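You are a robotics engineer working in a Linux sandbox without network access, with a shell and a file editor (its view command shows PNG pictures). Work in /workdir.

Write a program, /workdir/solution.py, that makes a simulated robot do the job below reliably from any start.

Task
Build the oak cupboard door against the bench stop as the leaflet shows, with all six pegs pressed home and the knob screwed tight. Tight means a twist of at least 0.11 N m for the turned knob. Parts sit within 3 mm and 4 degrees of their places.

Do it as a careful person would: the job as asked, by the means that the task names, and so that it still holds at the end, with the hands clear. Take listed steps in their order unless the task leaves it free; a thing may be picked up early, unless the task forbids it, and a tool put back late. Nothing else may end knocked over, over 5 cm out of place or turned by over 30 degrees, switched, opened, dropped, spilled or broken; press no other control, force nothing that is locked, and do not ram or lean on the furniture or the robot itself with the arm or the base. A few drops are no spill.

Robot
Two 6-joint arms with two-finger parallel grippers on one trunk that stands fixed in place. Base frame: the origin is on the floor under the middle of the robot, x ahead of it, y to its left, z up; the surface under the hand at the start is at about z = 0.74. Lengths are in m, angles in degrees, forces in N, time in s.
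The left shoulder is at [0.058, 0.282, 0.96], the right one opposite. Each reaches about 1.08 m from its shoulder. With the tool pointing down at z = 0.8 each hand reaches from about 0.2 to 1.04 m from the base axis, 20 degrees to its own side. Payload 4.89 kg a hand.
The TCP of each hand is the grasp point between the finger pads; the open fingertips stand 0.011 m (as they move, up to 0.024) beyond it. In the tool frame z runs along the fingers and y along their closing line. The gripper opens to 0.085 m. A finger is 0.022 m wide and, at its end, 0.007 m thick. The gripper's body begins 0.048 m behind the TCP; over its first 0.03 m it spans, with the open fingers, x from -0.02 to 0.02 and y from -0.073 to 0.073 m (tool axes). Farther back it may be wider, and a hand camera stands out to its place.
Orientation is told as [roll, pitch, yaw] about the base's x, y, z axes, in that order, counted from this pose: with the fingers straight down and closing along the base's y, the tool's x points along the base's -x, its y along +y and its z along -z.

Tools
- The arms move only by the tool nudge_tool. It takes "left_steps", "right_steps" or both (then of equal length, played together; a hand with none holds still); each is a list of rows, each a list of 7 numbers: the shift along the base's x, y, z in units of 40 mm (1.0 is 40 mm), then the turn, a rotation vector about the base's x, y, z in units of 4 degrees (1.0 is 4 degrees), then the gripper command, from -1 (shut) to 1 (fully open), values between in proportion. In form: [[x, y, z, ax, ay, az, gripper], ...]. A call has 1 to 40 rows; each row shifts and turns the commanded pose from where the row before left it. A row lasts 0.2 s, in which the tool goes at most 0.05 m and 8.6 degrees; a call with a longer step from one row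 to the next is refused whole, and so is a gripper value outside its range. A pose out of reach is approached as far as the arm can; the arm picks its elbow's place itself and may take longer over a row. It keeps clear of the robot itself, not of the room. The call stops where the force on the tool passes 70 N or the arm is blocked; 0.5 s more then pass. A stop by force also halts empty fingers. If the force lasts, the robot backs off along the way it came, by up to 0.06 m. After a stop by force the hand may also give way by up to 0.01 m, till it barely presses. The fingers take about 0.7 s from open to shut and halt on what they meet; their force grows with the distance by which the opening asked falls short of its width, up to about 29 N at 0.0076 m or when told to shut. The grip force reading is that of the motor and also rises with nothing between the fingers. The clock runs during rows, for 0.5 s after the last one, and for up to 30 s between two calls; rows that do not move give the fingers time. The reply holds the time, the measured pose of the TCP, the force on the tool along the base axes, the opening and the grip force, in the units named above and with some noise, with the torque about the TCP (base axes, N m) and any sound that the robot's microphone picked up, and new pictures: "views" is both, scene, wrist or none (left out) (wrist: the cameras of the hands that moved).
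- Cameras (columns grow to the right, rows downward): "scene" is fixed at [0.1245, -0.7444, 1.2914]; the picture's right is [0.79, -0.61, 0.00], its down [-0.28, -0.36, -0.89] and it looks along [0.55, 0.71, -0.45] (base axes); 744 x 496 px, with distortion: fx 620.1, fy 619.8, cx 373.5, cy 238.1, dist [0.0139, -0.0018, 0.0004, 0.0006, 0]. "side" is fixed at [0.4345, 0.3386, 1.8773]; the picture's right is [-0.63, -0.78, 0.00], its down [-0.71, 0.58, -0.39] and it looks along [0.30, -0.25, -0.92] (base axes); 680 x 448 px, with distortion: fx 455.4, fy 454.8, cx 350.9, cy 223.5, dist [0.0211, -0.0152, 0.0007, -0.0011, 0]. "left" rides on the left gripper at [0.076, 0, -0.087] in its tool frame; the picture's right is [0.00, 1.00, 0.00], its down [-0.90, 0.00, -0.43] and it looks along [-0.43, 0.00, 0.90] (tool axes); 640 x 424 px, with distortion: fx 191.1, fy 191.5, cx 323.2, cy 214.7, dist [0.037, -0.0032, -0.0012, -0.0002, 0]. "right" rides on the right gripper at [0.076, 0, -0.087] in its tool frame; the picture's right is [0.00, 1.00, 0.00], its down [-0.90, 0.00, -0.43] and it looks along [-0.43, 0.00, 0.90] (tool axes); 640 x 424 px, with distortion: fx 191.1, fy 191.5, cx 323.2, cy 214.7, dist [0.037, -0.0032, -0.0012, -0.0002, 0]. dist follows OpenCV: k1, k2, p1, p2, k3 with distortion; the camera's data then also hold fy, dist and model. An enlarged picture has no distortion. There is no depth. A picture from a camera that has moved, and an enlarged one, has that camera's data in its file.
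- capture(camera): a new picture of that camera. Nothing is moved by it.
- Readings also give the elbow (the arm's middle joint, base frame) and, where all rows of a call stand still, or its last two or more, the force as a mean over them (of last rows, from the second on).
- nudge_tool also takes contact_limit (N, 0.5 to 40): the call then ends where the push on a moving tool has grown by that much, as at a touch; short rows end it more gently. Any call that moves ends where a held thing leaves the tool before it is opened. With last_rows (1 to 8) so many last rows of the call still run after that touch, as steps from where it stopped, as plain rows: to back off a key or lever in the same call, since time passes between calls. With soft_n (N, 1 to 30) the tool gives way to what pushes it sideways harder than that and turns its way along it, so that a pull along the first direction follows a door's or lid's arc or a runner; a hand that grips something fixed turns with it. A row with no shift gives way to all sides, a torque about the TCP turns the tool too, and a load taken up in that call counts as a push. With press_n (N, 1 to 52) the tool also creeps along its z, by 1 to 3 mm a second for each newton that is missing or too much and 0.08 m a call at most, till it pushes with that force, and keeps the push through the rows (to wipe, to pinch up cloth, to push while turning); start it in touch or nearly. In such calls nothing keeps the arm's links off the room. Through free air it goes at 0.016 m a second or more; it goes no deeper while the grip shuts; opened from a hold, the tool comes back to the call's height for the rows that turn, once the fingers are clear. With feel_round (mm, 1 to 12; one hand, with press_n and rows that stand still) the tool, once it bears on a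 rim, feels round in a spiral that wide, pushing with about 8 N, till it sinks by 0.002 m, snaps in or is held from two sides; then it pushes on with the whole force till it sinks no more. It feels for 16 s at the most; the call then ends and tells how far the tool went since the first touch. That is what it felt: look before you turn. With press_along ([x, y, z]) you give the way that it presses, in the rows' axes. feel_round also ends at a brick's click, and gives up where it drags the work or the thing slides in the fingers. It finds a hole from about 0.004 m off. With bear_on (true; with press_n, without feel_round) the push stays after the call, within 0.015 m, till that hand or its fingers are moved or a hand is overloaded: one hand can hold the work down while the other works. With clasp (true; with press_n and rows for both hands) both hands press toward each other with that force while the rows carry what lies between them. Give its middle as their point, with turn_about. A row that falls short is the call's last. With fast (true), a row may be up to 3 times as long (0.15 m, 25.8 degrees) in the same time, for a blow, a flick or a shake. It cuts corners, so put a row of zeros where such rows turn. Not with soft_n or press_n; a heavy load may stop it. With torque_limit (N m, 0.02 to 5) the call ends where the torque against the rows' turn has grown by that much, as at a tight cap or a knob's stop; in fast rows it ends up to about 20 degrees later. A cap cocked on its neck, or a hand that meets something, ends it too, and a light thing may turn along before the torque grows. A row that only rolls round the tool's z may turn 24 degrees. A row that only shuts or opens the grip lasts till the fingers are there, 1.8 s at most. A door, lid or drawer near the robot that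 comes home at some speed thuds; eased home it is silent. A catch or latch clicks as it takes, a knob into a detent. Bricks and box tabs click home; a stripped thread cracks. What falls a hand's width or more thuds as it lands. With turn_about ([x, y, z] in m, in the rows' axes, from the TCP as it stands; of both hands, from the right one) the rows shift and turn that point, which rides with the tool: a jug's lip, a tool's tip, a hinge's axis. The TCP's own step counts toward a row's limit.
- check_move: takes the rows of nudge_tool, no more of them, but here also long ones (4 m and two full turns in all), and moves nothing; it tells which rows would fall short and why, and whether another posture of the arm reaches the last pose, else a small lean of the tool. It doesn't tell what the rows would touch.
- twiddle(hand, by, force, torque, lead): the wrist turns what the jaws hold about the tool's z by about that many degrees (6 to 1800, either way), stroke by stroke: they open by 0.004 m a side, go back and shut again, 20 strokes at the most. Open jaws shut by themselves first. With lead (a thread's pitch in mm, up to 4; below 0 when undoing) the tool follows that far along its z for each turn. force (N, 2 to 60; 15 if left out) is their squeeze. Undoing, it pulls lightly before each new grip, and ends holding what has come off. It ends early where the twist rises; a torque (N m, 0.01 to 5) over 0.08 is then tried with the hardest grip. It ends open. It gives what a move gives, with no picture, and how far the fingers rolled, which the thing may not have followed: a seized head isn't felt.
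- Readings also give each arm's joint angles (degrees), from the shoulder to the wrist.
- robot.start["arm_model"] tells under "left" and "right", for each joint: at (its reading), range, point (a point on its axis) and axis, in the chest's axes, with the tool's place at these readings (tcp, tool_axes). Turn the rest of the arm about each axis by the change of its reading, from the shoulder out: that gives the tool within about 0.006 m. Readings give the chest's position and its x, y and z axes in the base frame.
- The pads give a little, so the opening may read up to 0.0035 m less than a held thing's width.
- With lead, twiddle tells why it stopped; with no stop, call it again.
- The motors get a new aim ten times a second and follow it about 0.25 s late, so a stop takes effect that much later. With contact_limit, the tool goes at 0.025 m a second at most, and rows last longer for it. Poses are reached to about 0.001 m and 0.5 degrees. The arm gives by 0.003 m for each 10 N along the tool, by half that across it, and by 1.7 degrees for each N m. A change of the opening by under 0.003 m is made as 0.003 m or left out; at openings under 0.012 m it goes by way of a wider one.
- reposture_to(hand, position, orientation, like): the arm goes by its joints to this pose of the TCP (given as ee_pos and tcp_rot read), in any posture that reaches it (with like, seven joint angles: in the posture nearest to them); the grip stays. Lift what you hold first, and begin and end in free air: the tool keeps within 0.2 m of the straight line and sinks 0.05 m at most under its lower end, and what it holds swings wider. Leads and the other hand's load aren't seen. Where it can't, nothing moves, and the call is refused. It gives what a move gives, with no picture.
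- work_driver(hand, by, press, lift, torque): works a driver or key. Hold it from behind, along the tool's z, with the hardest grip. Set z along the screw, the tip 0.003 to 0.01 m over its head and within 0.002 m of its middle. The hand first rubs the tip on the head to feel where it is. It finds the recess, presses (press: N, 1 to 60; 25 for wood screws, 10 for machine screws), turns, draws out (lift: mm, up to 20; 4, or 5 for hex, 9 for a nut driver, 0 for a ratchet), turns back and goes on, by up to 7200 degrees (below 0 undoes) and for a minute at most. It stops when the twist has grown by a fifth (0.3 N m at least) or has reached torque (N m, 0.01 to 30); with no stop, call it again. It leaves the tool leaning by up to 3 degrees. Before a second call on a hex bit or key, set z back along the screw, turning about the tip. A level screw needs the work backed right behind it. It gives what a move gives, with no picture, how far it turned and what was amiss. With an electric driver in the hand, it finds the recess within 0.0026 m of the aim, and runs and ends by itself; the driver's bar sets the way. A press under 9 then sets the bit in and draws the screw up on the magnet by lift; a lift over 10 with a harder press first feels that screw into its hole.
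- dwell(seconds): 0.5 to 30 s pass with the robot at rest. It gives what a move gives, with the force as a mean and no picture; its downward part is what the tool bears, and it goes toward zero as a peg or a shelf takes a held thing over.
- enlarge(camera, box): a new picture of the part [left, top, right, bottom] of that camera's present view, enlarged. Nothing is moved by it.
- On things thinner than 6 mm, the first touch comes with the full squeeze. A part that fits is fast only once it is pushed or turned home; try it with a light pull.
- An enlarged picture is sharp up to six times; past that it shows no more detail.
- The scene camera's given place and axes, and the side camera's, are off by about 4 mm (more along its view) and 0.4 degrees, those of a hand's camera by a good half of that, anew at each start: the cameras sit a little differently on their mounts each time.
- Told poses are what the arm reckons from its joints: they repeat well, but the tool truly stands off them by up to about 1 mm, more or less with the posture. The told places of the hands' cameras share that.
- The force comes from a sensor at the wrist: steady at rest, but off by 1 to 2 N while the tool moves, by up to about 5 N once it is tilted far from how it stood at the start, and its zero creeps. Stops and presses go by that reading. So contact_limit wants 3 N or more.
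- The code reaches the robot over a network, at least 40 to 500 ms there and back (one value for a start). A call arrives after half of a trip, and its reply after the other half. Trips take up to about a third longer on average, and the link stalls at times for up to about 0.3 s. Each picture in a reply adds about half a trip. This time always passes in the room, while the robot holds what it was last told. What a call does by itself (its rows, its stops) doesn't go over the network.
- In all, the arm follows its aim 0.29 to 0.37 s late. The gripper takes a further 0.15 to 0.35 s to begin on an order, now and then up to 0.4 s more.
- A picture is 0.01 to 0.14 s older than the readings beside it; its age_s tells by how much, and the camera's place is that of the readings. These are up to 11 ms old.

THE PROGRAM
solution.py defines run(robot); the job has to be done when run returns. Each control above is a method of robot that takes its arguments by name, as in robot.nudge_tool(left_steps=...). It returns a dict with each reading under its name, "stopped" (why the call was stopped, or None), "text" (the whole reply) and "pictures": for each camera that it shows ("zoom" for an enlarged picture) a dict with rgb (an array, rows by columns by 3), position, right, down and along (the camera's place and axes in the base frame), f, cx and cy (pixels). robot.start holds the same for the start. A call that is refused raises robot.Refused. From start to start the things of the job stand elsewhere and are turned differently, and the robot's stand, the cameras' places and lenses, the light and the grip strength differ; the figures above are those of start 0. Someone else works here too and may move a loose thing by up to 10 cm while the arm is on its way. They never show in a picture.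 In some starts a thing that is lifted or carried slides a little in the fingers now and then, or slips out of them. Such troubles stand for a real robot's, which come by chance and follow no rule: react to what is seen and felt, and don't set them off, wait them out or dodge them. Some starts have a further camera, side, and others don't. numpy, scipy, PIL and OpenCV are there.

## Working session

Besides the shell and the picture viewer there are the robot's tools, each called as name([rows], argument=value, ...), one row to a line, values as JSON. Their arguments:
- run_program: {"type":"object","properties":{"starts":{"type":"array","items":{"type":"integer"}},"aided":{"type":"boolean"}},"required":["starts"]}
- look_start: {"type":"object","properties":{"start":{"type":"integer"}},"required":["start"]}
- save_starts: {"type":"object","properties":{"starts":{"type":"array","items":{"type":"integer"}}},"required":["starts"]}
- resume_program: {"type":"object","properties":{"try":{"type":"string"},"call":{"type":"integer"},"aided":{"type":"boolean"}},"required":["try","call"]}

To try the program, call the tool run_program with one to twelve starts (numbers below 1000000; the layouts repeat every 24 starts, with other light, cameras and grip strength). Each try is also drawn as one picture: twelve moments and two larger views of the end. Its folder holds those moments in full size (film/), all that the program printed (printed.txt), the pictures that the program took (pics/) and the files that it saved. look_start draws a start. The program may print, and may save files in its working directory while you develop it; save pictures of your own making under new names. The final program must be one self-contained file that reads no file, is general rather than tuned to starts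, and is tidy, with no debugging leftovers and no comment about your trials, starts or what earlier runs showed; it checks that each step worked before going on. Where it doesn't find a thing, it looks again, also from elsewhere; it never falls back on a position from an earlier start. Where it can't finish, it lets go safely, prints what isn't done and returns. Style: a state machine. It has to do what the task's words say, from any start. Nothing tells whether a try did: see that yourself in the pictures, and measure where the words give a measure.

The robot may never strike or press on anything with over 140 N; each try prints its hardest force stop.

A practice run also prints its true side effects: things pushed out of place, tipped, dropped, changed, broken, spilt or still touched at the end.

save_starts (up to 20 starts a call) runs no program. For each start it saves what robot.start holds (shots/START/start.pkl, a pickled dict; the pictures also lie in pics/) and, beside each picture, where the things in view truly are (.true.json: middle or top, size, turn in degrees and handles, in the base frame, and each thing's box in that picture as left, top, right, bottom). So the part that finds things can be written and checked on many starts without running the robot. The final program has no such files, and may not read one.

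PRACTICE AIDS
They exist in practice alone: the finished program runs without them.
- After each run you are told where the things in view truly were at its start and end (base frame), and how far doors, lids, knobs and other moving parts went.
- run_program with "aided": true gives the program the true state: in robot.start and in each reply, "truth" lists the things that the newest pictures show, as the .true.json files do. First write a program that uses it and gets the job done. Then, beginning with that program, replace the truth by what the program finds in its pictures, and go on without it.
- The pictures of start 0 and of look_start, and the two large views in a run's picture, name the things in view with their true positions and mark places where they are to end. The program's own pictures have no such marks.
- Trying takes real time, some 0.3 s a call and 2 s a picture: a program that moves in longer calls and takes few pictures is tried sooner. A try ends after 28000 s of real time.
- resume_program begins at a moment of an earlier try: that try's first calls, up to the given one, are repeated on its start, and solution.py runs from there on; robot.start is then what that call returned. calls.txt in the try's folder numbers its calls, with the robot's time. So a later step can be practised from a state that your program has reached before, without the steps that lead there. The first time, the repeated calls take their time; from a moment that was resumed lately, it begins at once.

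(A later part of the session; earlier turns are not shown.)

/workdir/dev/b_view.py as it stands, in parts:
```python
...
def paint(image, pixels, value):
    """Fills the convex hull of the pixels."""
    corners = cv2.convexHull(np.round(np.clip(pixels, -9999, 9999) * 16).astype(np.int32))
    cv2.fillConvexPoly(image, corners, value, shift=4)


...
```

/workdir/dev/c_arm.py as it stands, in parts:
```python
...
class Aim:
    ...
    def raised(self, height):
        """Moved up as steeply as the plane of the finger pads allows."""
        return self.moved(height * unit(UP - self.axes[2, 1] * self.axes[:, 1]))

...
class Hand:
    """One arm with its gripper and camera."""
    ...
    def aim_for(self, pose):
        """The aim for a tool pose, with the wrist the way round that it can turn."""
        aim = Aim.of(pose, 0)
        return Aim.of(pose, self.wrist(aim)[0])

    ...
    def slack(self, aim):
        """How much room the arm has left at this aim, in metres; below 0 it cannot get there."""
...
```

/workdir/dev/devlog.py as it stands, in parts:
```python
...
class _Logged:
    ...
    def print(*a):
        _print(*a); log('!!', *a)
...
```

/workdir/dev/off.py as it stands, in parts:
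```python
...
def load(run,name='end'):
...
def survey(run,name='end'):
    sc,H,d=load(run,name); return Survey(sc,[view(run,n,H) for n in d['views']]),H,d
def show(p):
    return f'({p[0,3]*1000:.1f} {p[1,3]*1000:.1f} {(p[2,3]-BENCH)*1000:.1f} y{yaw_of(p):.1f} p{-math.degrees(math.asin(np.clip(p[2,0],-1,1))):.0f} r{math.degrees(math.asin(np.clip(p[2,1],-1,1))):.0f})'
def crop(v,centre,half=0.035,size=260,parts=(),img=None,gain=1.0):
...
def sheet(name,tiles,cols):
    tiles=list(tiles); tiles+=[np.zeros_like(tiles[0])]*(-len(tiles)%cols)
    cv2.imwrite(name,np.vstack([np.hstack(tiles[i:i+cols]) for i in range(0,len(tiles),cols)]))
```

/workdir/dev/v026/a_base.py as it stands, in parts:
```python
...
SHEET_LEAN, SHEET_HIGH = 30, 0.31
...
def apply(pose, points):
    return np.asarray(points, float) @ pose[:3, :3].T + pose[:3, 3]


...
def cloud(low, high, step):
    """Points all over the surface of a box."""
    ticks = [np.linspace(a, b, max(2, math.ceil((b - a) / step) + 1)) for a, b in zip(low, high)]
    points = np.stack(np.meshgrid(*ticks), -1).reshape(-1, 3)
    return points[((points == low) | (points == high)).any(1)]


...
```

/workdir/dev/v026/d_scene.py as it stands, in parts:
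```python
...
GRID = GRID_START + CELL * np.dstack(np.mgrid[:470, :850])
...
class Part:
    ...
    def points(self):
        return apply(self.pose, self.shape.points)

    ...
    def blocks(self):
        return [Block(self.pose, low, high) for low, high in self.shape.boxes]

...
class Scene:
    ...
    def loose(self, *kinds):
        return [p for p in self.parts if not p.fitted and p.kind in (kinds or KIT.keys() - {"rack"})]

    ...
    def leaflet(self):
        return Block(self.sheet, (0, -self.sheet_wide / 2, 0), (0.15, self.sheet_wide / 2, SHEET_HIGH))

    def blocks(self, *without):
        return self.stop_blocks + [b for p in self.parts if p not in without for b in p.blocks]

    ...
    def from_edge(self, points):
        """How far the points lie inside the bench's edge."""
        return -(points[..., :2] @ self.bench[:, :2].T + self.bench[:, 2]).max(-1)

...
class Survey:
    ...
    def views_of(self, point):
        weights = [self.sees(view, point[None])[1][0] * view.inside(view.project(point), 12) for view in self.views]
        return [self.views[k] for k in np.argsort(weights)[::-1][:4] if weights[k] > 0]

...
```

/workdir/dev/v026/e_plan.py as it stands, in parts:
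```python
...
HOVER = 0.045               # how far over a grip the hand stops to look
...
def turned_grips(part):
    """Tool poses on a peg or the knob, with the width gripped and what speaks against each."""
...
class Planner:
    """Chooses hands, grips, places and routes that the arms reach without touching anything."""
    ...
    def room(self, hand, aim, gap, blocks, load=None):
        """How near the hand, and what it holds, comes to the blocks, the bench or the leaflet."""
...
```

```bash
cd /workdir/dev; cat >> off.py <<'E'
class KinRobot:
    class Refused(Exception): pass
def kin_hands():
    r={'chest position':[0,0,0.96]}
    for n,s in(('left',1),('right',-1)):
        r.update({n+'_ee_pos':[0.5,0.55*s,0.95],n+'_tcp_rot':[0,0,0],n+'_finger_gap':0.085,n+'_joint angles':[0]*7,n+'_wrist_force':[0,0,0]})
    return [Hand(KinRobot(),r,n) for n in('left','right')]
def plot(sc,name='/tmp/a.png',extra=(),box=(0.35,1.25,-0.7,0.7),k=700):
    im=np.full((int((box[1]-box[0])*k),int((box[3]-box[2])*k),3),60,np.uint8)
    px=lambda p:np.stack([(box[3]-p[...,1])*k,(box[1]-p[...,0])*k],-1)
    g=GRID[::2,::2]; 
    for q in px(g[np.abs(sc.from_edge(g))<0.002]): cv2.circle(im,tuple(q.astype(int)),0,(200,200,200))
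    paint(im,px(sc.leaflet.corners),(90,90,110)); paint(im,px(apply(sc.sheet,cloud((0,-sc.sheet_wide/2,0),(0.002,sc.sheet_wide/2,SHEET_HIGH),9))),(230,230,230))
    for b in sc.stop_blocks: paint(im,px(b.corners),(80,90,130))
    for p in sorted(sc.parts,key=lambda p:p.points[:,2].max()):
        for b in p.blocks: paint(im,px(b.corners),(40,60,200) if p.shape.material=='walnut' else (90,190,230) if not p.fitted else (60,140,170))
    for pts in extra:
        for q in px(pts): cv2.circle(im,tuple(q.astype(int)),0,(0,255,0))
    if name: cv2.imwrite(name,im)
    return im
E
cat > t1.py <<'E'
from off import *
T=[]
for run,n in(('027_start4',6),('027_start6',6)):
    sc,H,d=load(run); P=Planner(sc,kin_hands()); p=sc.loose('peg')[0]; print(show(p.pose),show(sc.sheet),sc.sheet_wide)
    bl=sc.blocks(p); h=P.hands[0]
    for pose,w,c in turned_grips(p):
        a=h.aim_for(pose); s=h.slack(a); r=P.room(h,a,w+0.006,bl)
        if s>-0.02 and r>-0.012: print(np.round(a.angles),f'w{w:.3f} slack {s:.3f} {h.slack(a.raised(0.055)):.3f} room {r:.4f} {P.room(h,a.raised(HOVER),w+0.006,bl):.4f}')
    S,_,_=survey(run); v=S.views_of(p.centre)[0]; T+=[cv2.resize(plot(sc,None,box=(0.55,1.25,0,0.7)),(400,400)),crop(v,p.centre,0.1,400,gain=1.3)]
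sheet('/tmp/a.png',T,4)
E
python3 t1.py
```

```text
(1074.3 277.7 6.6 y117.3 p-0 r0) (982.0 7.0 0.0 y8.7 p30 r0) 0.4228711426258087
[117. -45.   0.] w0.013 slack -0.017 -0.016 room 0.0199 0.0199
[-63.  45.   0.] w0.013 slack -0.017 -0.016 room 0.0108 0.0199
(804.7 424.0 6.6 y120.8 p-0 r0) (887.0 91.0 0.0 y-5.8 p30 r0) 0.41612496972084045
[121. -45.   0.] w0.013 slack 0.140 0.140 room -0.0094 0.0232
[121. -20.   0.] w0.013 slack 0.125 0.125 room -0.0057 0.0232
[121.   0.   0.] w0.013 slack 0.114 0.114 room -0.0057 0.0231
[121.  20.   0.] w0.013 slack 0.099 0.099 room -0.0068 0.0247
[121.  45.   0.] w0.013 slack 0.054 0.050 room -0.0035 0.0242
[-59. -45.   0.] w0.013 slack 0.054 0.050 room -0.0035 0.0242
[-59. -20.   0.] w0.013 slack 0.124 0.118 room -0.0068 0.0247
[-59.   0.   0.] w0.013 slack 0.174 0.167 room -0.0057 0.0231
[-59.  20.   0.] w0.013 slack 0.183 0.183 room -0.0057 0.0232
[-59.  45.   0.] w0.013 slack 0.168 0.168 room -0.0094 0.0232
[-149.    0.    0.] w0.036 slack 0.013 0.013 room -0.0056 0.0237
[-149.    0.    0.] w0.036 slack 0.013 0.013 room -0.0013 0.0237
[-149.    0.    0.] w0.036 slack 0.013 0.013 room -0.0105 0.0237
[-149.   20.    0.] w0.036 slack 0.007 0.007 room -0.0092 0.0249
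[-149.   20.    0.] w0.036 slack 0.007 0.007 room -0.0043 0.0269
[-149.   20.    0.] w0.036 slack 0.007 0.007 room -0.0100 0.0237
[-149.   45.    0.] w0.036 slack -0.016 -0.020 room -0.0048 0.0248
[-149.   45.    0.] w0.036 slack -0.010 -0.015 room -0.0066 0.0236
[31.  0.  0.] w0.036 slack 0.179 0.172 room -0.0056 0.0237
[31.  0.  0.] w0.036 slack 0.184 0.178 room -0.0105 0.0237
[31.  0.  0.] w0.036 slack 0.174 0.167 room -0.0013 0.0237
[31. 20.  0.] w0.036 slack 0.249 0.246 room -0.0052 0.0237
[31. 20.  0.] w0.036 slack 0.254 0.251 room -0.0089 0.0237
[31. 20.  0.] w0.036 slack 0.244 0.241 room -0.0006 0.0239
[31. 45.  0.] w0.036 slack 0.266 0.259 room -0.0093 0.0235
[31. 45.  0.] w0.036 slack 0.261 0.254 room -0.0093 0.0235
[31. 45.  0.] w0.036 slack 0.270 0.263 room -0.0062 0.0237
```

View /tmp/a.png

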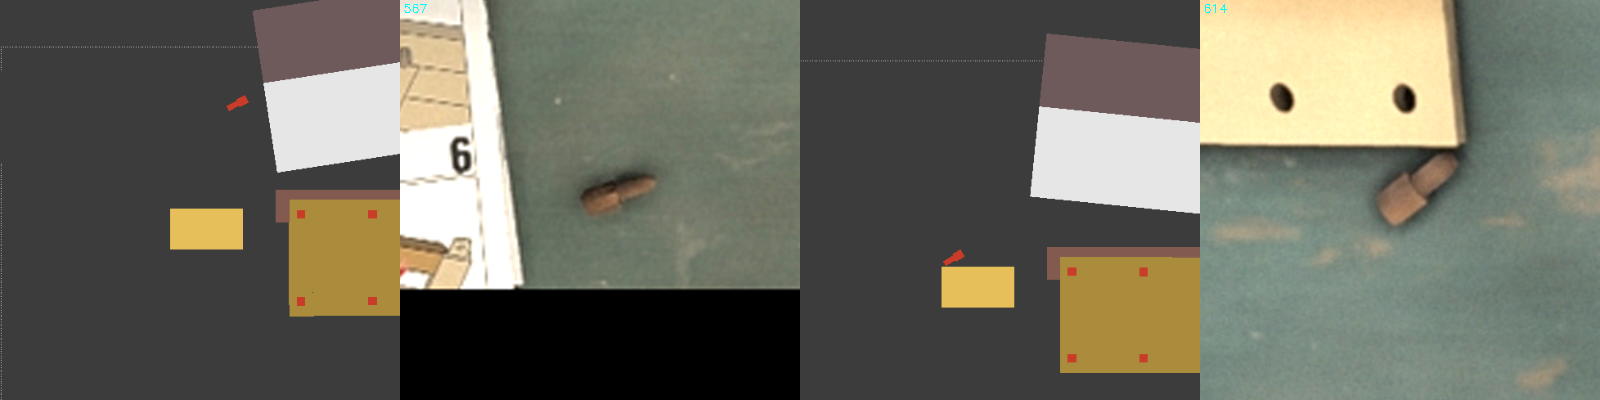

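```bash
cd /workdir/dev; wc -l *.py; cat a_base.py c_arm.py
```

```text
   135 a_base.py
   331 b_view.py
   224 c_arm.py
   350 d_scene.py
    93 devlog.py
   232 e_plan.py
     8 ed.py
   399 f_skills.py
   297 g_job.py
    10 mont.py
    61 off.py
    10 t1.py
    22 t2.py
     7 t3.py
    12 vf.py
  2191 total
"""Builds the oak cupboard door against the bench stop.

The hand cameras map the bench and measure every part. A state machine works
through the leaflet's steps, one action at a time, and checks each action by
sight and by touch; after any surprise it lets go and maps the bench anew.
Lengths are in metres, angles in degrees, forces in newtons.
"""
import collections
import contextlib
import copy
import enum
import functools
import itertools
import math

import cv2
import numpy as np
from scipy import ndimage
from scipy.spatial import ConvexHull
from scipy.spatial.transform import Rotation

# ------------------------------------------------------------------ the kit
KIT = {"stile": 2, "rack": 1, "rail": 3, "board": 6, "knob": 1, "peg": 6}
BENCH = 0.74                # height of the bench top
THICK = 0.021               # thickness of stiles, rails and boards
TOP = BENCH + THICK
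WIDTH = 0.040               # their common width
TENON_TOP = 0.014           # upper face of tenons and tongues, over the bench
PITCH = 0.125               # from rail to rail
HOLE_IN = 0.015             # from a joint's face to its peg hole
HOLE_R = 0.0042
STILE_LEN = 0.290
STUD_AT = -0.0625           # the knob's stud, along the closing stile
RAIL_BODY, RAIL_LEN, TENON_WIDE = 0.1212, 0.178, 0.024
BOARD_BODY, BOARD_LEN = 0.083, 0.094
RACK_LEN, RACK_WIDE = 0.125, 0.070
RACK_HOLES = [(u, v) for u in (-0.045, 0.0, 0.045) for v in (-0.021, 0.021)]
PEG_HOME = TOP + 0.017      # a peg's crown when it is pressed home
THREAD_LEAD = 0.001
FIRST_TURN = 140            # how far the knob is turned before the fingers first open
SHEET_LEAN, SHEET_HIGH = 30, 0.31

UP = np.array([0.0, 0.0, 1.0])


class Trouble(Exception):
    """An action did not go as it should; the state machine decides what follows."""


# ------------------------------------------------------------------ geometry
def wrap(angle, period=360.0):
    return (angle + period / 2) % period - period / 2


def heading(yaw):
    return np.array([math.cos(math.radians(yaw)), math.sin(math.radians(yaw)), 0.0])


def bearing(vector):
    return math.degrees(math.atan2(vector[1], vector[0]))


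def turn(rotvec):
    return cv2.Rodrigues(np.radians(np.array(rotvec, float)))[0]


def turn_between(start, end):
    return Rotation.from_matrix(end[:3, :3] @ start[:3, :3].T).as_rotvec(degrees=True)


def length(vectors):
    return np.linalg.norm(vectors, axis=-1)


def unit(vectors):
    return vectors / (length(vectors)[..., None] + 1e-12)


def frame(origin=(0, 0, 0), axes=None):
    pose = np.eye(4)
    pose[:3, 3] = origin
    if axes is not None:
        pose[:3, :3] = axes
    return pose


def flat(x, y, yaw=0.0, z=BENCH):
    """The frame of something that lies level."""
    return frame((x, y, z), turn((0, 0, yaw)))


def upright(point, spin=0.0):
    """The frame of a peg or the knob that stands on its foot."""
    return frame(point, turn((0, 0, spin)) @ turn((0, 90, 0)))


def nudged(pose, change, axes=None):
    """The pose shifted, and turned about its origin, in the given axes or else its own."""
    axes = pose[:3, :3] if axes is None else axes
    return frame(pose[:3, 3] + axes @ change[:3], turn(axes @ change[3:]) @ pose[:3, :3])


def apply(pose, points):
    return np.asarray(points, float) @ pose[:3, :3].T + pose[:3, 3]


def inverse(pose):
    return frame(-pose[:3, :3].T @ pose[:3, 3], pose[:3, :3].T)


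def yaw_of(pose):
    return bearing(pose[:3, 0])


def cloud(low, high, step):
    """Points all over the surface of a box."""
    ticks = [np.linspace(a, b, max(2, math.ceil((b - a) / step) + 1)) for a, b in zip(low, high)]
    points = np.stack(np.meshgrid(*ticks), -1).reshape(-1, 3)
    return points[((points == low) | (points == high)).any(1)]


class Block:
    """A box in the room."""

    def __init__(self, pose, low, high):
        self.pose, self.half = pose @ frame(np.add(low, high) / 2), np.subtract(high, low) / 2

    @property
    def corners(self):
        return apply(self.pose, cloud(-self.half, self.half, math.inf))

    def distance(self, points):
        """How far the points lie outside the box; below 0 they lie inside."""
        out = np.abs((points - self.pose[:3, 3]) @ self.pose[:3, :3]) - self.half
        return length(np.maximum(out, 0)) + np.minimum(out.max(-1), 0)


# ------------------------------------------------------------------ the arms
FINGERS_DOWN = np.diag([-1.0, 1.0, -1.0])
CAMERA_ON_TOOL = frame((0.076, 0, -0.087), Rotation.from_matrix(
    [[0, -0.9026, -0.4305], [1, 0, 0], [0, -0.4305, 0.9026]]).as_matrix())
LENS_F, LENS_CENTRE, PICTURE = 191.1, np.array([323.2, 214.7]), np.array([640, 424])


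class Aim:
    """A tool pose. The yaw is not wrapped, so that it tells the wrist's way round. A tilt
    points the fingers away from the camera's side, a lean along their closing line."""

    def __init__(self, point, yaw=0.0, tilt=0.0, lean=0.0):
        self.point = np.array(point, float)
        self.yaw, self.tilt, self.lean = float(yaw), float(tilt), float(lean)

    @property
    def angles(self):
        return np.array([self.yaw, self.tilt, self.lean])

    def axes(self):
        return turn((0, 0, self.yaw)) @ turn((0, -self.tilt, 0)) @ turn((self.lean, 0, 0)) @ FINGERS_DOWN

    @property
    def pose(self):
        return frame(self.point, self.axes)

    def moved(self, shift):
        return Aim(self.point + shift, *self.angles)

    def raised(self, height):
        """Moved up as steeply as the plane of the finger pads allows."""
        return self.moved(height * unit(UP - self.axes[2, 1] * self.axes[:, 1]))

    def towards(self, other, share):
        return Aim(self.point + share * (other.point - self.point),
                   *(self.angles + share * (other.angles - self.angles)))

    def near(self, other, distance, angle):
        return length(self.point - other.point) < distance and length(self.angles - other.angles) < angle

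    @staticmethod
    def of(pose, near_yaw):
        axes = pose[:3, :3] @ FINGERS_DOWN
        return Aim(pose[:3, 3], near_yaw + wrap(bearing(axes[:, 0]) - near_yaw),
                   math.degrees(math.asin(np.clip(axes[2, 0], -1, 1))), bearing(axes[2, :0:-1]))

    @staticmethod
    def placing(local, point, *angles):
        """The aim that brings a point of the tool frame to a point of the room."""
        return Aim(np.asarray(point) - Aim((0, 0, 0), *angles).axes @ local, *angles)

    @staticmethod
    def touching(point, gap, yaw, tilt):
        """The aim that brings the lowest edge of the fingertips to a point."""
        return Aim.placing((np.sign(tilt) * FINGER_WIDE / 2, 0, finger_tip(gap)), point, yaw, tilt)


class Hand:
    """One arm with its gripper and camera."""

    def __init__(self, robot, readings, name):
        self.robot, self.readings, self.name = robot, readings, name
        self.side = 1 if name == "left" else -1
        self.base = np.array(readings["chest position"]) + (0.06, 0.42 * self.side, 0)
        self.parking = Aim((0.5, 0.55 * self.side, 0.95))
        self.mount = np.zeros(6)            # how the camera sits off its told place
        self.offset = np.zeros(3)           # how the tool stands off its told place
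        self.bench_tint = self.bench_light = None
        self.opening = min(self.gap, FULL_GAP)
        self.commanded = self.told_pose
        self.heard_snap = False             # in the latest call

    def read(self, what):
        return self.readings[f"{self.name}_{what}"]

    @property
    def told_pose(self):
        axes = Rotation.from_euler("xyz", self.read("tcp_rot"), degrees=True).as_matrix()
        return frame(self.read("ee_pos"), axes @ FINGERS_DOWN)

    @property
    def pose(self):
        return frame(self.offset) @ self.told_pose

    @property
    def aim(self):
        joints = self.read("joint angles")
        return Aim.of(self.pose, self.side * (joints[6] - joints[0]))

    @property
    def gap(self):
        return self.read("finger_gap")

    @property
    def force(self):
        return np.array(self.read("wrist_force"))

    def aim_for(self, pose):
        """The aim for a tool pose, with the wrist the way round that it can turn."""
        aim = Aim.of(pose, 0)
        return Aim.of(pose, self.wrist(aim)[0])

    def wrist(self, aim):
        """The arm's swing, the middle of its wrist as seen from its base, and the last link's way."""
        centre = aim.point - 0.242 * aim.axes[:, 2] - self.base
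        swing = bearing(centre) + self.side * math.degrees(math.asin(0.134 / max(math.hypot(*centre[:2]), 0.2)))
        (x, y, z), (lx, ly, _) = aim.axes[:, 2], heading(swing + 90)
        return swing, centre, np.array([-z * ly, z * lx, x * ly - y * lx])

    def joints(self, aim):
        """The places of the three wrist joints."""
        swing, centre, link = self.wrist(aim)
        first = centre - 0.1 * unit(link)
        return self.base + np.array([centre, first, first + 0.134 * heading(swing + 90 * self.side)])

    def slack(self, aim):
        """How much room the arm has left at this aim, in metres; below 0 it cannot get there."""
        swing, centre, link = self.wrist(aim)
        size = math.sqrt(link @ link)
        if size < 0.4:
            return -1.0
        link = link / size
        roll = math.degrees(math.atan2(-aim.axes[:, 1] @ link, -aim.axes[:, 0] @ link))
        roll = aim.yaw - swing + wrap(roll - aim.yaw + swing)
        joint = centre - 0.1 * link
        stretch = math.hypot(joint @ heading(swing), joint[2])
        return min(0.808 - stretch, stretch - 0.24, (167 - abs(roll)) * 0.002,
                   centre[0] - 0.26, self.side * centre[1] + 0.72, self.side * aim.point[1] + 0.32)

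    def rows(self, path, speed, start=None):
        """Rows from the commanded pose through the aims, eased at both ends of each leg."""
        aims, rows = [start or Aim.of(frame(self.offset) @ self.commanded, self.aim.yaw), *path], []
        last = aims[0].pose
        for a, b in zip(aims, aims[1:]):
            cost = max(length(b.point - a.point) / (0.2 * speed), length(b.angles - a.angles) / 7.5, 1e-6)
            sizes = np.ones(math.ceil(cost + (cost > 2)))
            if len(sizes) > 3:
                sizes[[0, -1]] = 0.5
            for share in np.cumsum(sizes) / sizes.sum():
                pose = a.towards(b, share).pose
                rows.append([*((pose[:3, 3] - last[:3, 3]) / 0.04).tolist(),
                             *(turn_between(last, pose) / 4).tolist(), 2 * self.opening / FULL_GAP - 1])
                last = pose
        return rows

    def still(self, count):
        return [[0.0] * 6 + [2 * self.opening / FULL_GAP - 1]] * count

    def note(self, reply, rows=()):
        """Takes in a reply and keeps track of the commanded pose, which the robot does not tell."""
        self.readings.update({k: v for k, v in reply.items() if k != "pictures"})
        self.heard_snap = "snap" in reply["text"]
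        now, sent = self.told_pose, self.commanded
        for row in rows:
            sent = frame(sent[:3, 3] + 0.04 * np.array(row[:3]), turn(4 * np.array(row[3:6])) @ sent[:3, :3])
        shift, spin = now[:3, 3] - sent[:3, 3], turn_between(sent, now)
        if reply["stopped"] or not rows:
            trust = 1.0
        elif length(self.force) > 6:
            trust = 0.0
        else:
            trust = 0.35 if length(shift) < 0.002 and length(spin) < 1 else 1.0
        self.commanded = frame(sent[:3, 3] + trust * shift, turn(trust * spin) @ sent[:3, :3])
        return reply["stopped"]

    def play(self, rows, **options):
        """Plays the rows; tells whether a limit among the options ended them."""
        for first in range(0, len(rows), 40):
            part = rows[first:first + 40]
            reply = self.robot.nudge_tool(**{f"{self.name}_steps": part}, views="none", **options)
            stopped = self.note(reply, () if "press_n" in options else part)
            if stopped and (not options or "left the tool" in stopped):
                raise Trouble(stopped)
            if stopped:
                return True
            if "out of reach" in reply["text"]:
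                raise Trouble(f"the {self.name} arm fell short")
        return False

    def move(self, *path, speed=0.22, still=1):
        self.play(self.rows(path, speed) + self.still(still))

    def feel(self, *path, limit=5):
        """Goes slowly through the aims; tells whether it touched something on the way."""
        return self.play(self.rows(path, 0.1), contact_limit=limit)

    def travel(self, path, opening):
        """Follows a route; the fingers go to the opening once its first leg has lifted them clear."""
        rows = self.rows(path[:1], 0.15)
        self.opening = opening
        self.play(rows + self.rows(path[1:], 0.22, path[0]) + self.still(2))

    def set_gap(self, gap):
        self.opening = gap
        self.play(self.still(1))

    def withdraw(self):
        """A last resort: sets down what is held, opens the fingers and lifts them clear."""
        for action in (lambda: self.opening == 0 and self.gap > 0.006 and self.feel(self.aim.raised(-0.1)),
                       lambda: self.set_gap(min(self.gap + 0.012, FULL_GAP)),
                       lambda: self.feel(self.aim.moved((-0.01, 0, 0.06)), limit=15)):
            with contextlib.suppress(Trouble, self.robot.Refused):
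                action()

    def look(self, points):
        """An enlarged picture that just holds the points."""
        camera = nudged(self.pose @ CAMERA_ON_TOOL, self.mount)
        local = apply(inverse(camera), np.reshape(points, (-1, 3)))
        pixels = np.clip(LENS_F * local[:, :2] / np.maximum(local[:, 2:], 0.01) + LENS_CENTRE, 0, PICTURE)
        low, high = pixels.min(0), pixels.max(0)
        size = PICTURE * np.clip(((high - low) / PICTURE).max(), 1 / 6, 0.8)
        corner = np.clip((low + high - size) / 2, 0, PICTURE - size)
        return self.enlarge([*corner, *(corner + size)])

    def look_at(self, *parts):
        around = cloud((-0.014,) * 3, (0.014,) * 3, math.inf)
        return self.look(np.concatenate([part.points for part in parts])[:, None] + around)

    def enlarge(self, part):
        reply = self.robot.enlarge(camera=self.name, box=[int(round(v)) for v in part])
        return View(reply["pictures"]["zoom"], self)
```

```bash
cd /workdir/dev; cat e_plan.py
```

```text
# ------------------------------------------------------------------ planning
HOVER = 0.045               # how far over a grip the hand stops to look
DOOR_DEEP = 0.225           # the room in front of the hinge stile that the work needs

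Grip = collections.namedtuple("Grip", "hand part held aim width gap cost")
Carry = collections.namedtuple("Carry", "grip goal aim cost")


@functools.lru_cache(maxsize=None)
def gripper(gap):
    """Points all over the fingers, and over the rest of the gripper, in the tool frame."""
    tip, half, inner = finger_tip(gap), FINGER_WIDE / 2, gap / 2
    finger = np.r_[cloud((-half, inner, tip - 0.004), (half, inner + FINGER_THICK, tip), 0.006),
                   cloud((-half, inner, tip - 0.037), (half, inner + 0.0135, tip - 0.004), 0.007)]
    link = np.concatenate([
        cloud((-x, y - 0.02, z), (x, y, z), 0.011)
        for x, y, z in np.linspace((0.013, inner + 0.0135, tip - 0.037), (0.02, 0.073, -0.065), 6)])
    body = [cloud(low, high, 0.018) for low, high in (
        ((-0.02, -0.073, -0.1), (0.02, 0.073, -0.065)), ((-0.04, -0.04, -0.2), (0.04, 0.04, -0.1)),
        ((-0.055, -0.02, -0.125), (-0.035, 0.02, -0.085)), ((0.06, -0.016, -0.118), (0.098, 0.016, -0.084)))]
    return np.r_[finger, finger * (1, -1, 1)], np.concatenate([link, link * (1, -1, 1), *body])


def oak_grips(part):
    """Tool poses across an oak part, with the width gripped and what speaks against each."""
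    shape, best = part.shape, {"rail": 0.0, "board": 0.024, "stile": 0.035}[part.kind]
    offsets = {"rail": (0, -0.035, 0.035), "board": (0.024, 0, -0.024), "stile": (0.035, -0.035)}[part.kind]
    depths = (0.018, 0.011) if part.askew else (0.018,)
    for ahead, flip, tilt, depth in itertools.product(offsets, (0, 180), (0, 15, 30, -15), depths):
        point = ahead * heading(flip) + (shape.height - depth + 0.011 * abs(heading(tilt)[1])) * UP
        local = Aim.placing((0, 0, finger_tip(shape.width)), point, flip, tilt)
        yield part.pose @ local.pose, shape.width, abs(ahead - best) + 0.005 * abs(tilt) + 10 * (0.018 - depth)


def turned_grips(part):
    """Tool poses on a peg or the knob, with the width gripped and what speaks against each."""
    shape, axis, knob = part.shape, part.pose[:3, 0], part.kind == "knob"
    if abs(axis[2]) > 0.8:
        tip = (0, 0, finger_tip(shape.width) - (0.008 if knob else 0.004))
        for yaw, tilt in itertools.product(range(0, 360, 20), (0, 20, 35, 45)):
            rise = 0.002 * (tilt > 20)
            yield Aim.placing(tip, part.centre + rise * UP, yaw, tilt).pose, shape.width, 0.005 * tilt
        return
    floor = part.centre[2] - min(shape.width / 2 - 0.001, 0.011)
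    for flip, tilt in itertools.product((0, 180), (-45, -20, 0, 20, 45)):
        yaw = bearing(axis) + flip
        towards_foot = tilt * (1 if flip == 0 else -1) > 0
        back = 0.0035 if towards_foot and abs(tilt) == 45 and not knob else 0.0
        point = np.r_[(part.centre - back * axis)[:2], floor] - 0.006 * np.sign(tilt) * heading(yaw) * (not back)
        yield Aim.touching(point, shape.width, yaw, tilt).pose, shape.width, 0.02 * (tilt > 0) + 0.001 * abs(tilt)
    if not knob:
        middle = part.centre + axis * (shape.crown + shape.foot) / 2
        for flip, tilt, aside in itertools.product((90, -90), (0, 20, 45), (0, -0.006, 0.006)):
            yaw, width = bearing(axis) + flip, shape.foot - shape.crown
            point = np.r_[middle[:2], floor] + (aside - 0.005 * np.sign(tilt)) * heading(yaw)
            yield Aim.touching(point, width, yaw, tilt).pose, width, 0.2 + 0.002 * tilt + 10 * abs(aside)


def cheapest(options, surcharge):
    """The option whose cost and surcharge are least together; None if all are endless."""
    best = None
    for option in sorted(options, key=lambda o: o.cost):
        if option.cost >= (best.cost if best else math.inf):
            break
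        cost = option.cost + surcharge(option)
        if cost < (best.cost if best else math.inf):
            best = option._replace(cost=cost)
    return best


class Planner:
    """Chooses hands, grips, places and routes that the arms reach without touching anything."""

    def __init__(self, scene, hands):
        self.scene, self.hands = scene, hands
        self.failed = []                    # aims that led to trouble, to be tried last

    def room(self, hand, aim, gap, blocks, load=None):
        """How near the hand, and what it holds, comes to the blocks, the bench or the leaflet."""
        fingers, body = (apply(aim.pose, points) for points in gripper(round(gap, 3)))
        points = np.r_[fingers, body] if load is None else np.r_[fingers, body, apply(aim.pose, load)]
        leaflet, joints, low = self.scene.leaflet, hand.joints(aim), points[points[:, 2] < BENCH + 0.08]
        rooms = [leaflet.distance(points).min() - 0.008, leaflet.distance(joints).min() - 0.07,
                 body[:, 2].min() - BENCH - 0.005, joints[:, 2].min() - BENCH - 0.1]
        if len(low):
            rooms += [block.distance(low).min() for block in blocks
                      if length(block.pose[:3, 3] - aim.point) < length(block.half) + 0.2]
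        return min(rooms)

    def tightness(self, hand, aim, gap, blocks):
        """A cost for little room at an aim and above it; endless where the hand does not fit."""
        room = self.room(hand, aim, gap, blocks)
        if room < 0.0015 or self.room(hand, aim.raised(HOVER), gap, blocks) < 0.003:
            return math.inf
        return 40 * max(0.0, 0.007 - room)

    def strain(self, hand, aim):
        """A cost for an aim near the arm's limits or near an earlier failure; endless out of reach."""
        slack = min(hand.slack(aim), hand.slack(aim.raised(HOVER + 0.01)))
        if slack < 0 or abs(aim.tilt) > 58:
            return math.inf
        return 4 * max(0.0, 0.025 - slack) + sum(
            0.25 for other, failed in self.failed if other is hand and failed.near(aim, 0.015, 12))

    def effort(self, hand, aim, start):
        """A cost for getting from the start to the aim."""
        if start.near(aim, 0.015, 8):
            return self.strain(hand, aim) - 0.1
        return self.strain(hand, aim) + 0.2 * length(aim.point - start.point) + 3e-4 * abs(aim.yaw - start.yaw)

    def choose(self, options, gap, *without):
        """The best hand and aim among (tool pose, cost) options."""
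        Choice = collections.namedtuple("Choice", "hand aim cost")
        blocks, choices = self.scene.blocks(*without), []
        for hand in self.hands:
            start = hand.aim
            for pose, cost in options:
                aim = hand.aim_for(pose)
                choices.append(Choice(hand, aim, cost + self.effort(hand, aim, start)))
        best = cheapest(choices, lambda c: self.tightness(c.hand, c.aim, gap, blocks))
        return best[:2] if best else (None, None)

    def viewpoint(self, eye, target, yaw=None, hands=None):
        """A hand and an aim with the camera at the eye, the target in view, and best with that yaw."""
        options = []
        for angles in itertools.product((yaw or 0) + np.arange(0, 360, 30), (0, -25, 20)):
            aim = Aim.placing(CAMERA_ON_TOOL[:3, 3], eye, *angles)
            x, y, z = unit(target - eye) @ aim.axes
            if -0.5 * z < x < 0.3 * z and abs(y) < z:
                off_yaw = 0 if yaw is None else abs(wrap(aim.yaw - yaw, 180))
                options.append((aim.pose, 0.004 * off_yaw + 0.002 * abs(aim.tilt)))
        planner = Planner(self.scene, hands or self.hands)
        planner.failed = self.failed
        return planner.choose(options, FULL_GAP)

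    def grips(self, part):
        """All the grips on the part that fit, the best first."""
        blocks, grips = self.scene.blocks(part), []
        options = list(oak_grips(part) if isinstance(part.shape, Oak) else turned_grips(part))
        for hand in self.hands:
            start = hand.aim
            for pose, width, cost in options:
                aim = hand.aim_for(pose)
                cost += self.effort(hand, aim, start)
                for spare in (0.011, 0.006) if cost < math.inf else ():
                    tightness = self.tightness(hand, aim, width + spare, blocks)
                    if tightness < math.inf:
                        grips.append(Grip(hand, part, inverse(pose) @ part.pose, aim, width, width + spare,
                                          cost + tightness + 20 * (0.011 - spare)))
        return sorted(grips, key=lambda grip: grip.cost)

    def carry(self, grips, goals, suits=None):
        """The best way to bring a part by one of the grips to one of the goals."""
        options = []
        for grip, goal in itertools.product(grips, goals):
            aim = grip.hand.aim_for(goal @ inverse(grip.held))
            if abs(aim.lean) < 25 + 20 * (goal[2, 2] < 0.9 and grip.part.askew) and (not suits or suits(grip, aim)):
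                cost = self.effort(grip.hand, aim, grip.aim) + 0.3 * length(aim.point - grip.aim.point)
                options.append(Carry(grip, goal, aim, grip.cost + cost + 0.003 * abs(aim.lean)))
        blocks = self.scene.blocks(grips[0].part) if grips else []
        return cheapest(options, lambda c: self.tightness(c.grip.hand, c.aim, c.grip.gap, blocks))

    def free_places(self, part, attitudes):
        """Poses in which the part may be laid aside with room all round it, the handiest first."""
        scene, door = self.scene, self.scene.door
        taken = (scene.heights(part) > 0).astype(np.uint8)
        paint(taken, cells(apply(door, cloud((0.02 - DOOR_DEEP, -0.17, 0), (0, 0.17, 0), math.inf))), 1)
        paint(taken, cells(scene.leaflet.corners), 1)
        edge = scene.from_edge(GRID) + (0.012 if isinstance(part.shape, Oak) else -0.04)
        free = np.minimum(CELL * ndimage.distance_transform_edt(taken == 0), edge).astype(np.float32)
        spots, found = GRID[::10, ::10][free[::10, ::10] > 0.03], []
        detour = length(spots - part.centre[:2]) + 0.7 * length(spots - apply(door, (-0.2, 0, 0))[:2])
        detour += 3 * np.maximum(np.min([length(spots - hand.base[:2]) for hand in self.hands], 0) - 0.75, 0)
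        for axes in attitudes:
            points = part.shape.points @ axes.T
            room = sample(free, cells(spots[:, None] + points[None, :, :2])).min(1)
            found += [(cost + 8 * max(0.045 - r, 0), frame((*spot, BENCH - points[:, 2].min()), axes))
                      for spot, cost, r in zip(spots, detour, room) if r > 0.026]
        return [pose for _, pose in sorted(found, key=lambda pair: pair[0])]

    def lay_aside(self, part, grips, useful=lambda: True):
        """A carry to a free place, if possible to one where the part is then useful."""
        home, tipped, first = part.pose, part.shape in ON_EDGE.values(), None
        attitude = turn((0, 90 * (part.kind == "knob" and home[2, 0] < 0.5), 0)) @ turn((40 * tipped, 0, 0))
        poses = self.free_places(part, [turn((0, 0, yaw)) @ attitude for yaw in range(0, 360, 45)]) if grips else []
        for start in range(0, min(len(poses), 1600), 32):
            carry = self.carry(grips[:40], poses[start:start + 32])
            if carry:
                first, part.pose = first or carry, carry.goal
                good = tipped or useful()
                part.pose = home
                if good:
                    return carry
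        return first

    def route(self, hand, goal, gap, part=None, held=None):
        """Aims from where the hand is to the goal: up, over all in the way, and down. A load
        goes over bare bench where it can, so that it lands well if it slips."""
        start, scene = hand.aim, self.scene
        blocks, load = scene.blocks(part), None if part is None else apply(held, part.shape.points)
        shell = np.concatenate([*gripper(round(gap, 3)), *([] if part is None else [load])])

        def lifted(aim, height):
            return aim.raised(max(BENCH + height - apply(aim.pose, shell)[:, 2].min(), 0))

        def clear(a, b):
            count = math.ceil(max(length(b.point - a.point) / 0.015, length(b.angles - a.angles) / 6, 1))
            between = [a.towards(b, k / count) for k in range(count + 1)]
            return (all(hand.slack(aim) > -0.002 for aim in between)
                    and all(self.room(hand, aim, gap, blocks, load) > 0.0025 for aim in between))

        vias = np.r_[[(start.point[:2] + goal.point[:2]) / 2], GRID[60:340:20, 150:-150:20].reshape(-1, 2)]
        legs = [np.linspace(end.point[:2], vias, 20, axis=1) for end in (start, goal)]
        risk = np.zeros(GRID.shape[:2], np.float32)
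        if part is not None:
            risk += (scene.heights(part) > 0) + 2.0 * (scene.from_edge(GRID) < 0.03)
            paint(risk, cells(apply(scene.door, cloud((0.03, -0.2, 0), (0.2, 0.2, 0), math.inf))), 3)
            risk = cv2.blur(risk, (25, 25))
        costs = sum(length(leg[:, -1] - leg[:, 0]) * (1 + 5 * sample(risk, cells(leg)).mean(1)) for leg in legs)
        costs[0] -= 0.03
        for k in np.argsort(costs)[:80]:
            for height in (0.055, 0.1) if part is None else (0.034, 0.05, 0.08):
                up, down = lifted(start, height), lifted(goal, height)
                before, after = (length(end.point[:2] - vias[k]) for end in (start, goal))
                via = up.towards(down, before / (before + after + 1e-9))
                via = lifted(Aim((*vias[k], via.point[2]), *via.angles), height)
                path = [up, down] if k == 0 else [up, via, down]
                if all(clear(a, b) for a, b in zip(path, path[1:])):
                    return [*path, goal] if down.point[2] > goal.point[2] + 1e-6 else path
        raise Trouble(f"no free route for the {hand.name} hand")
```

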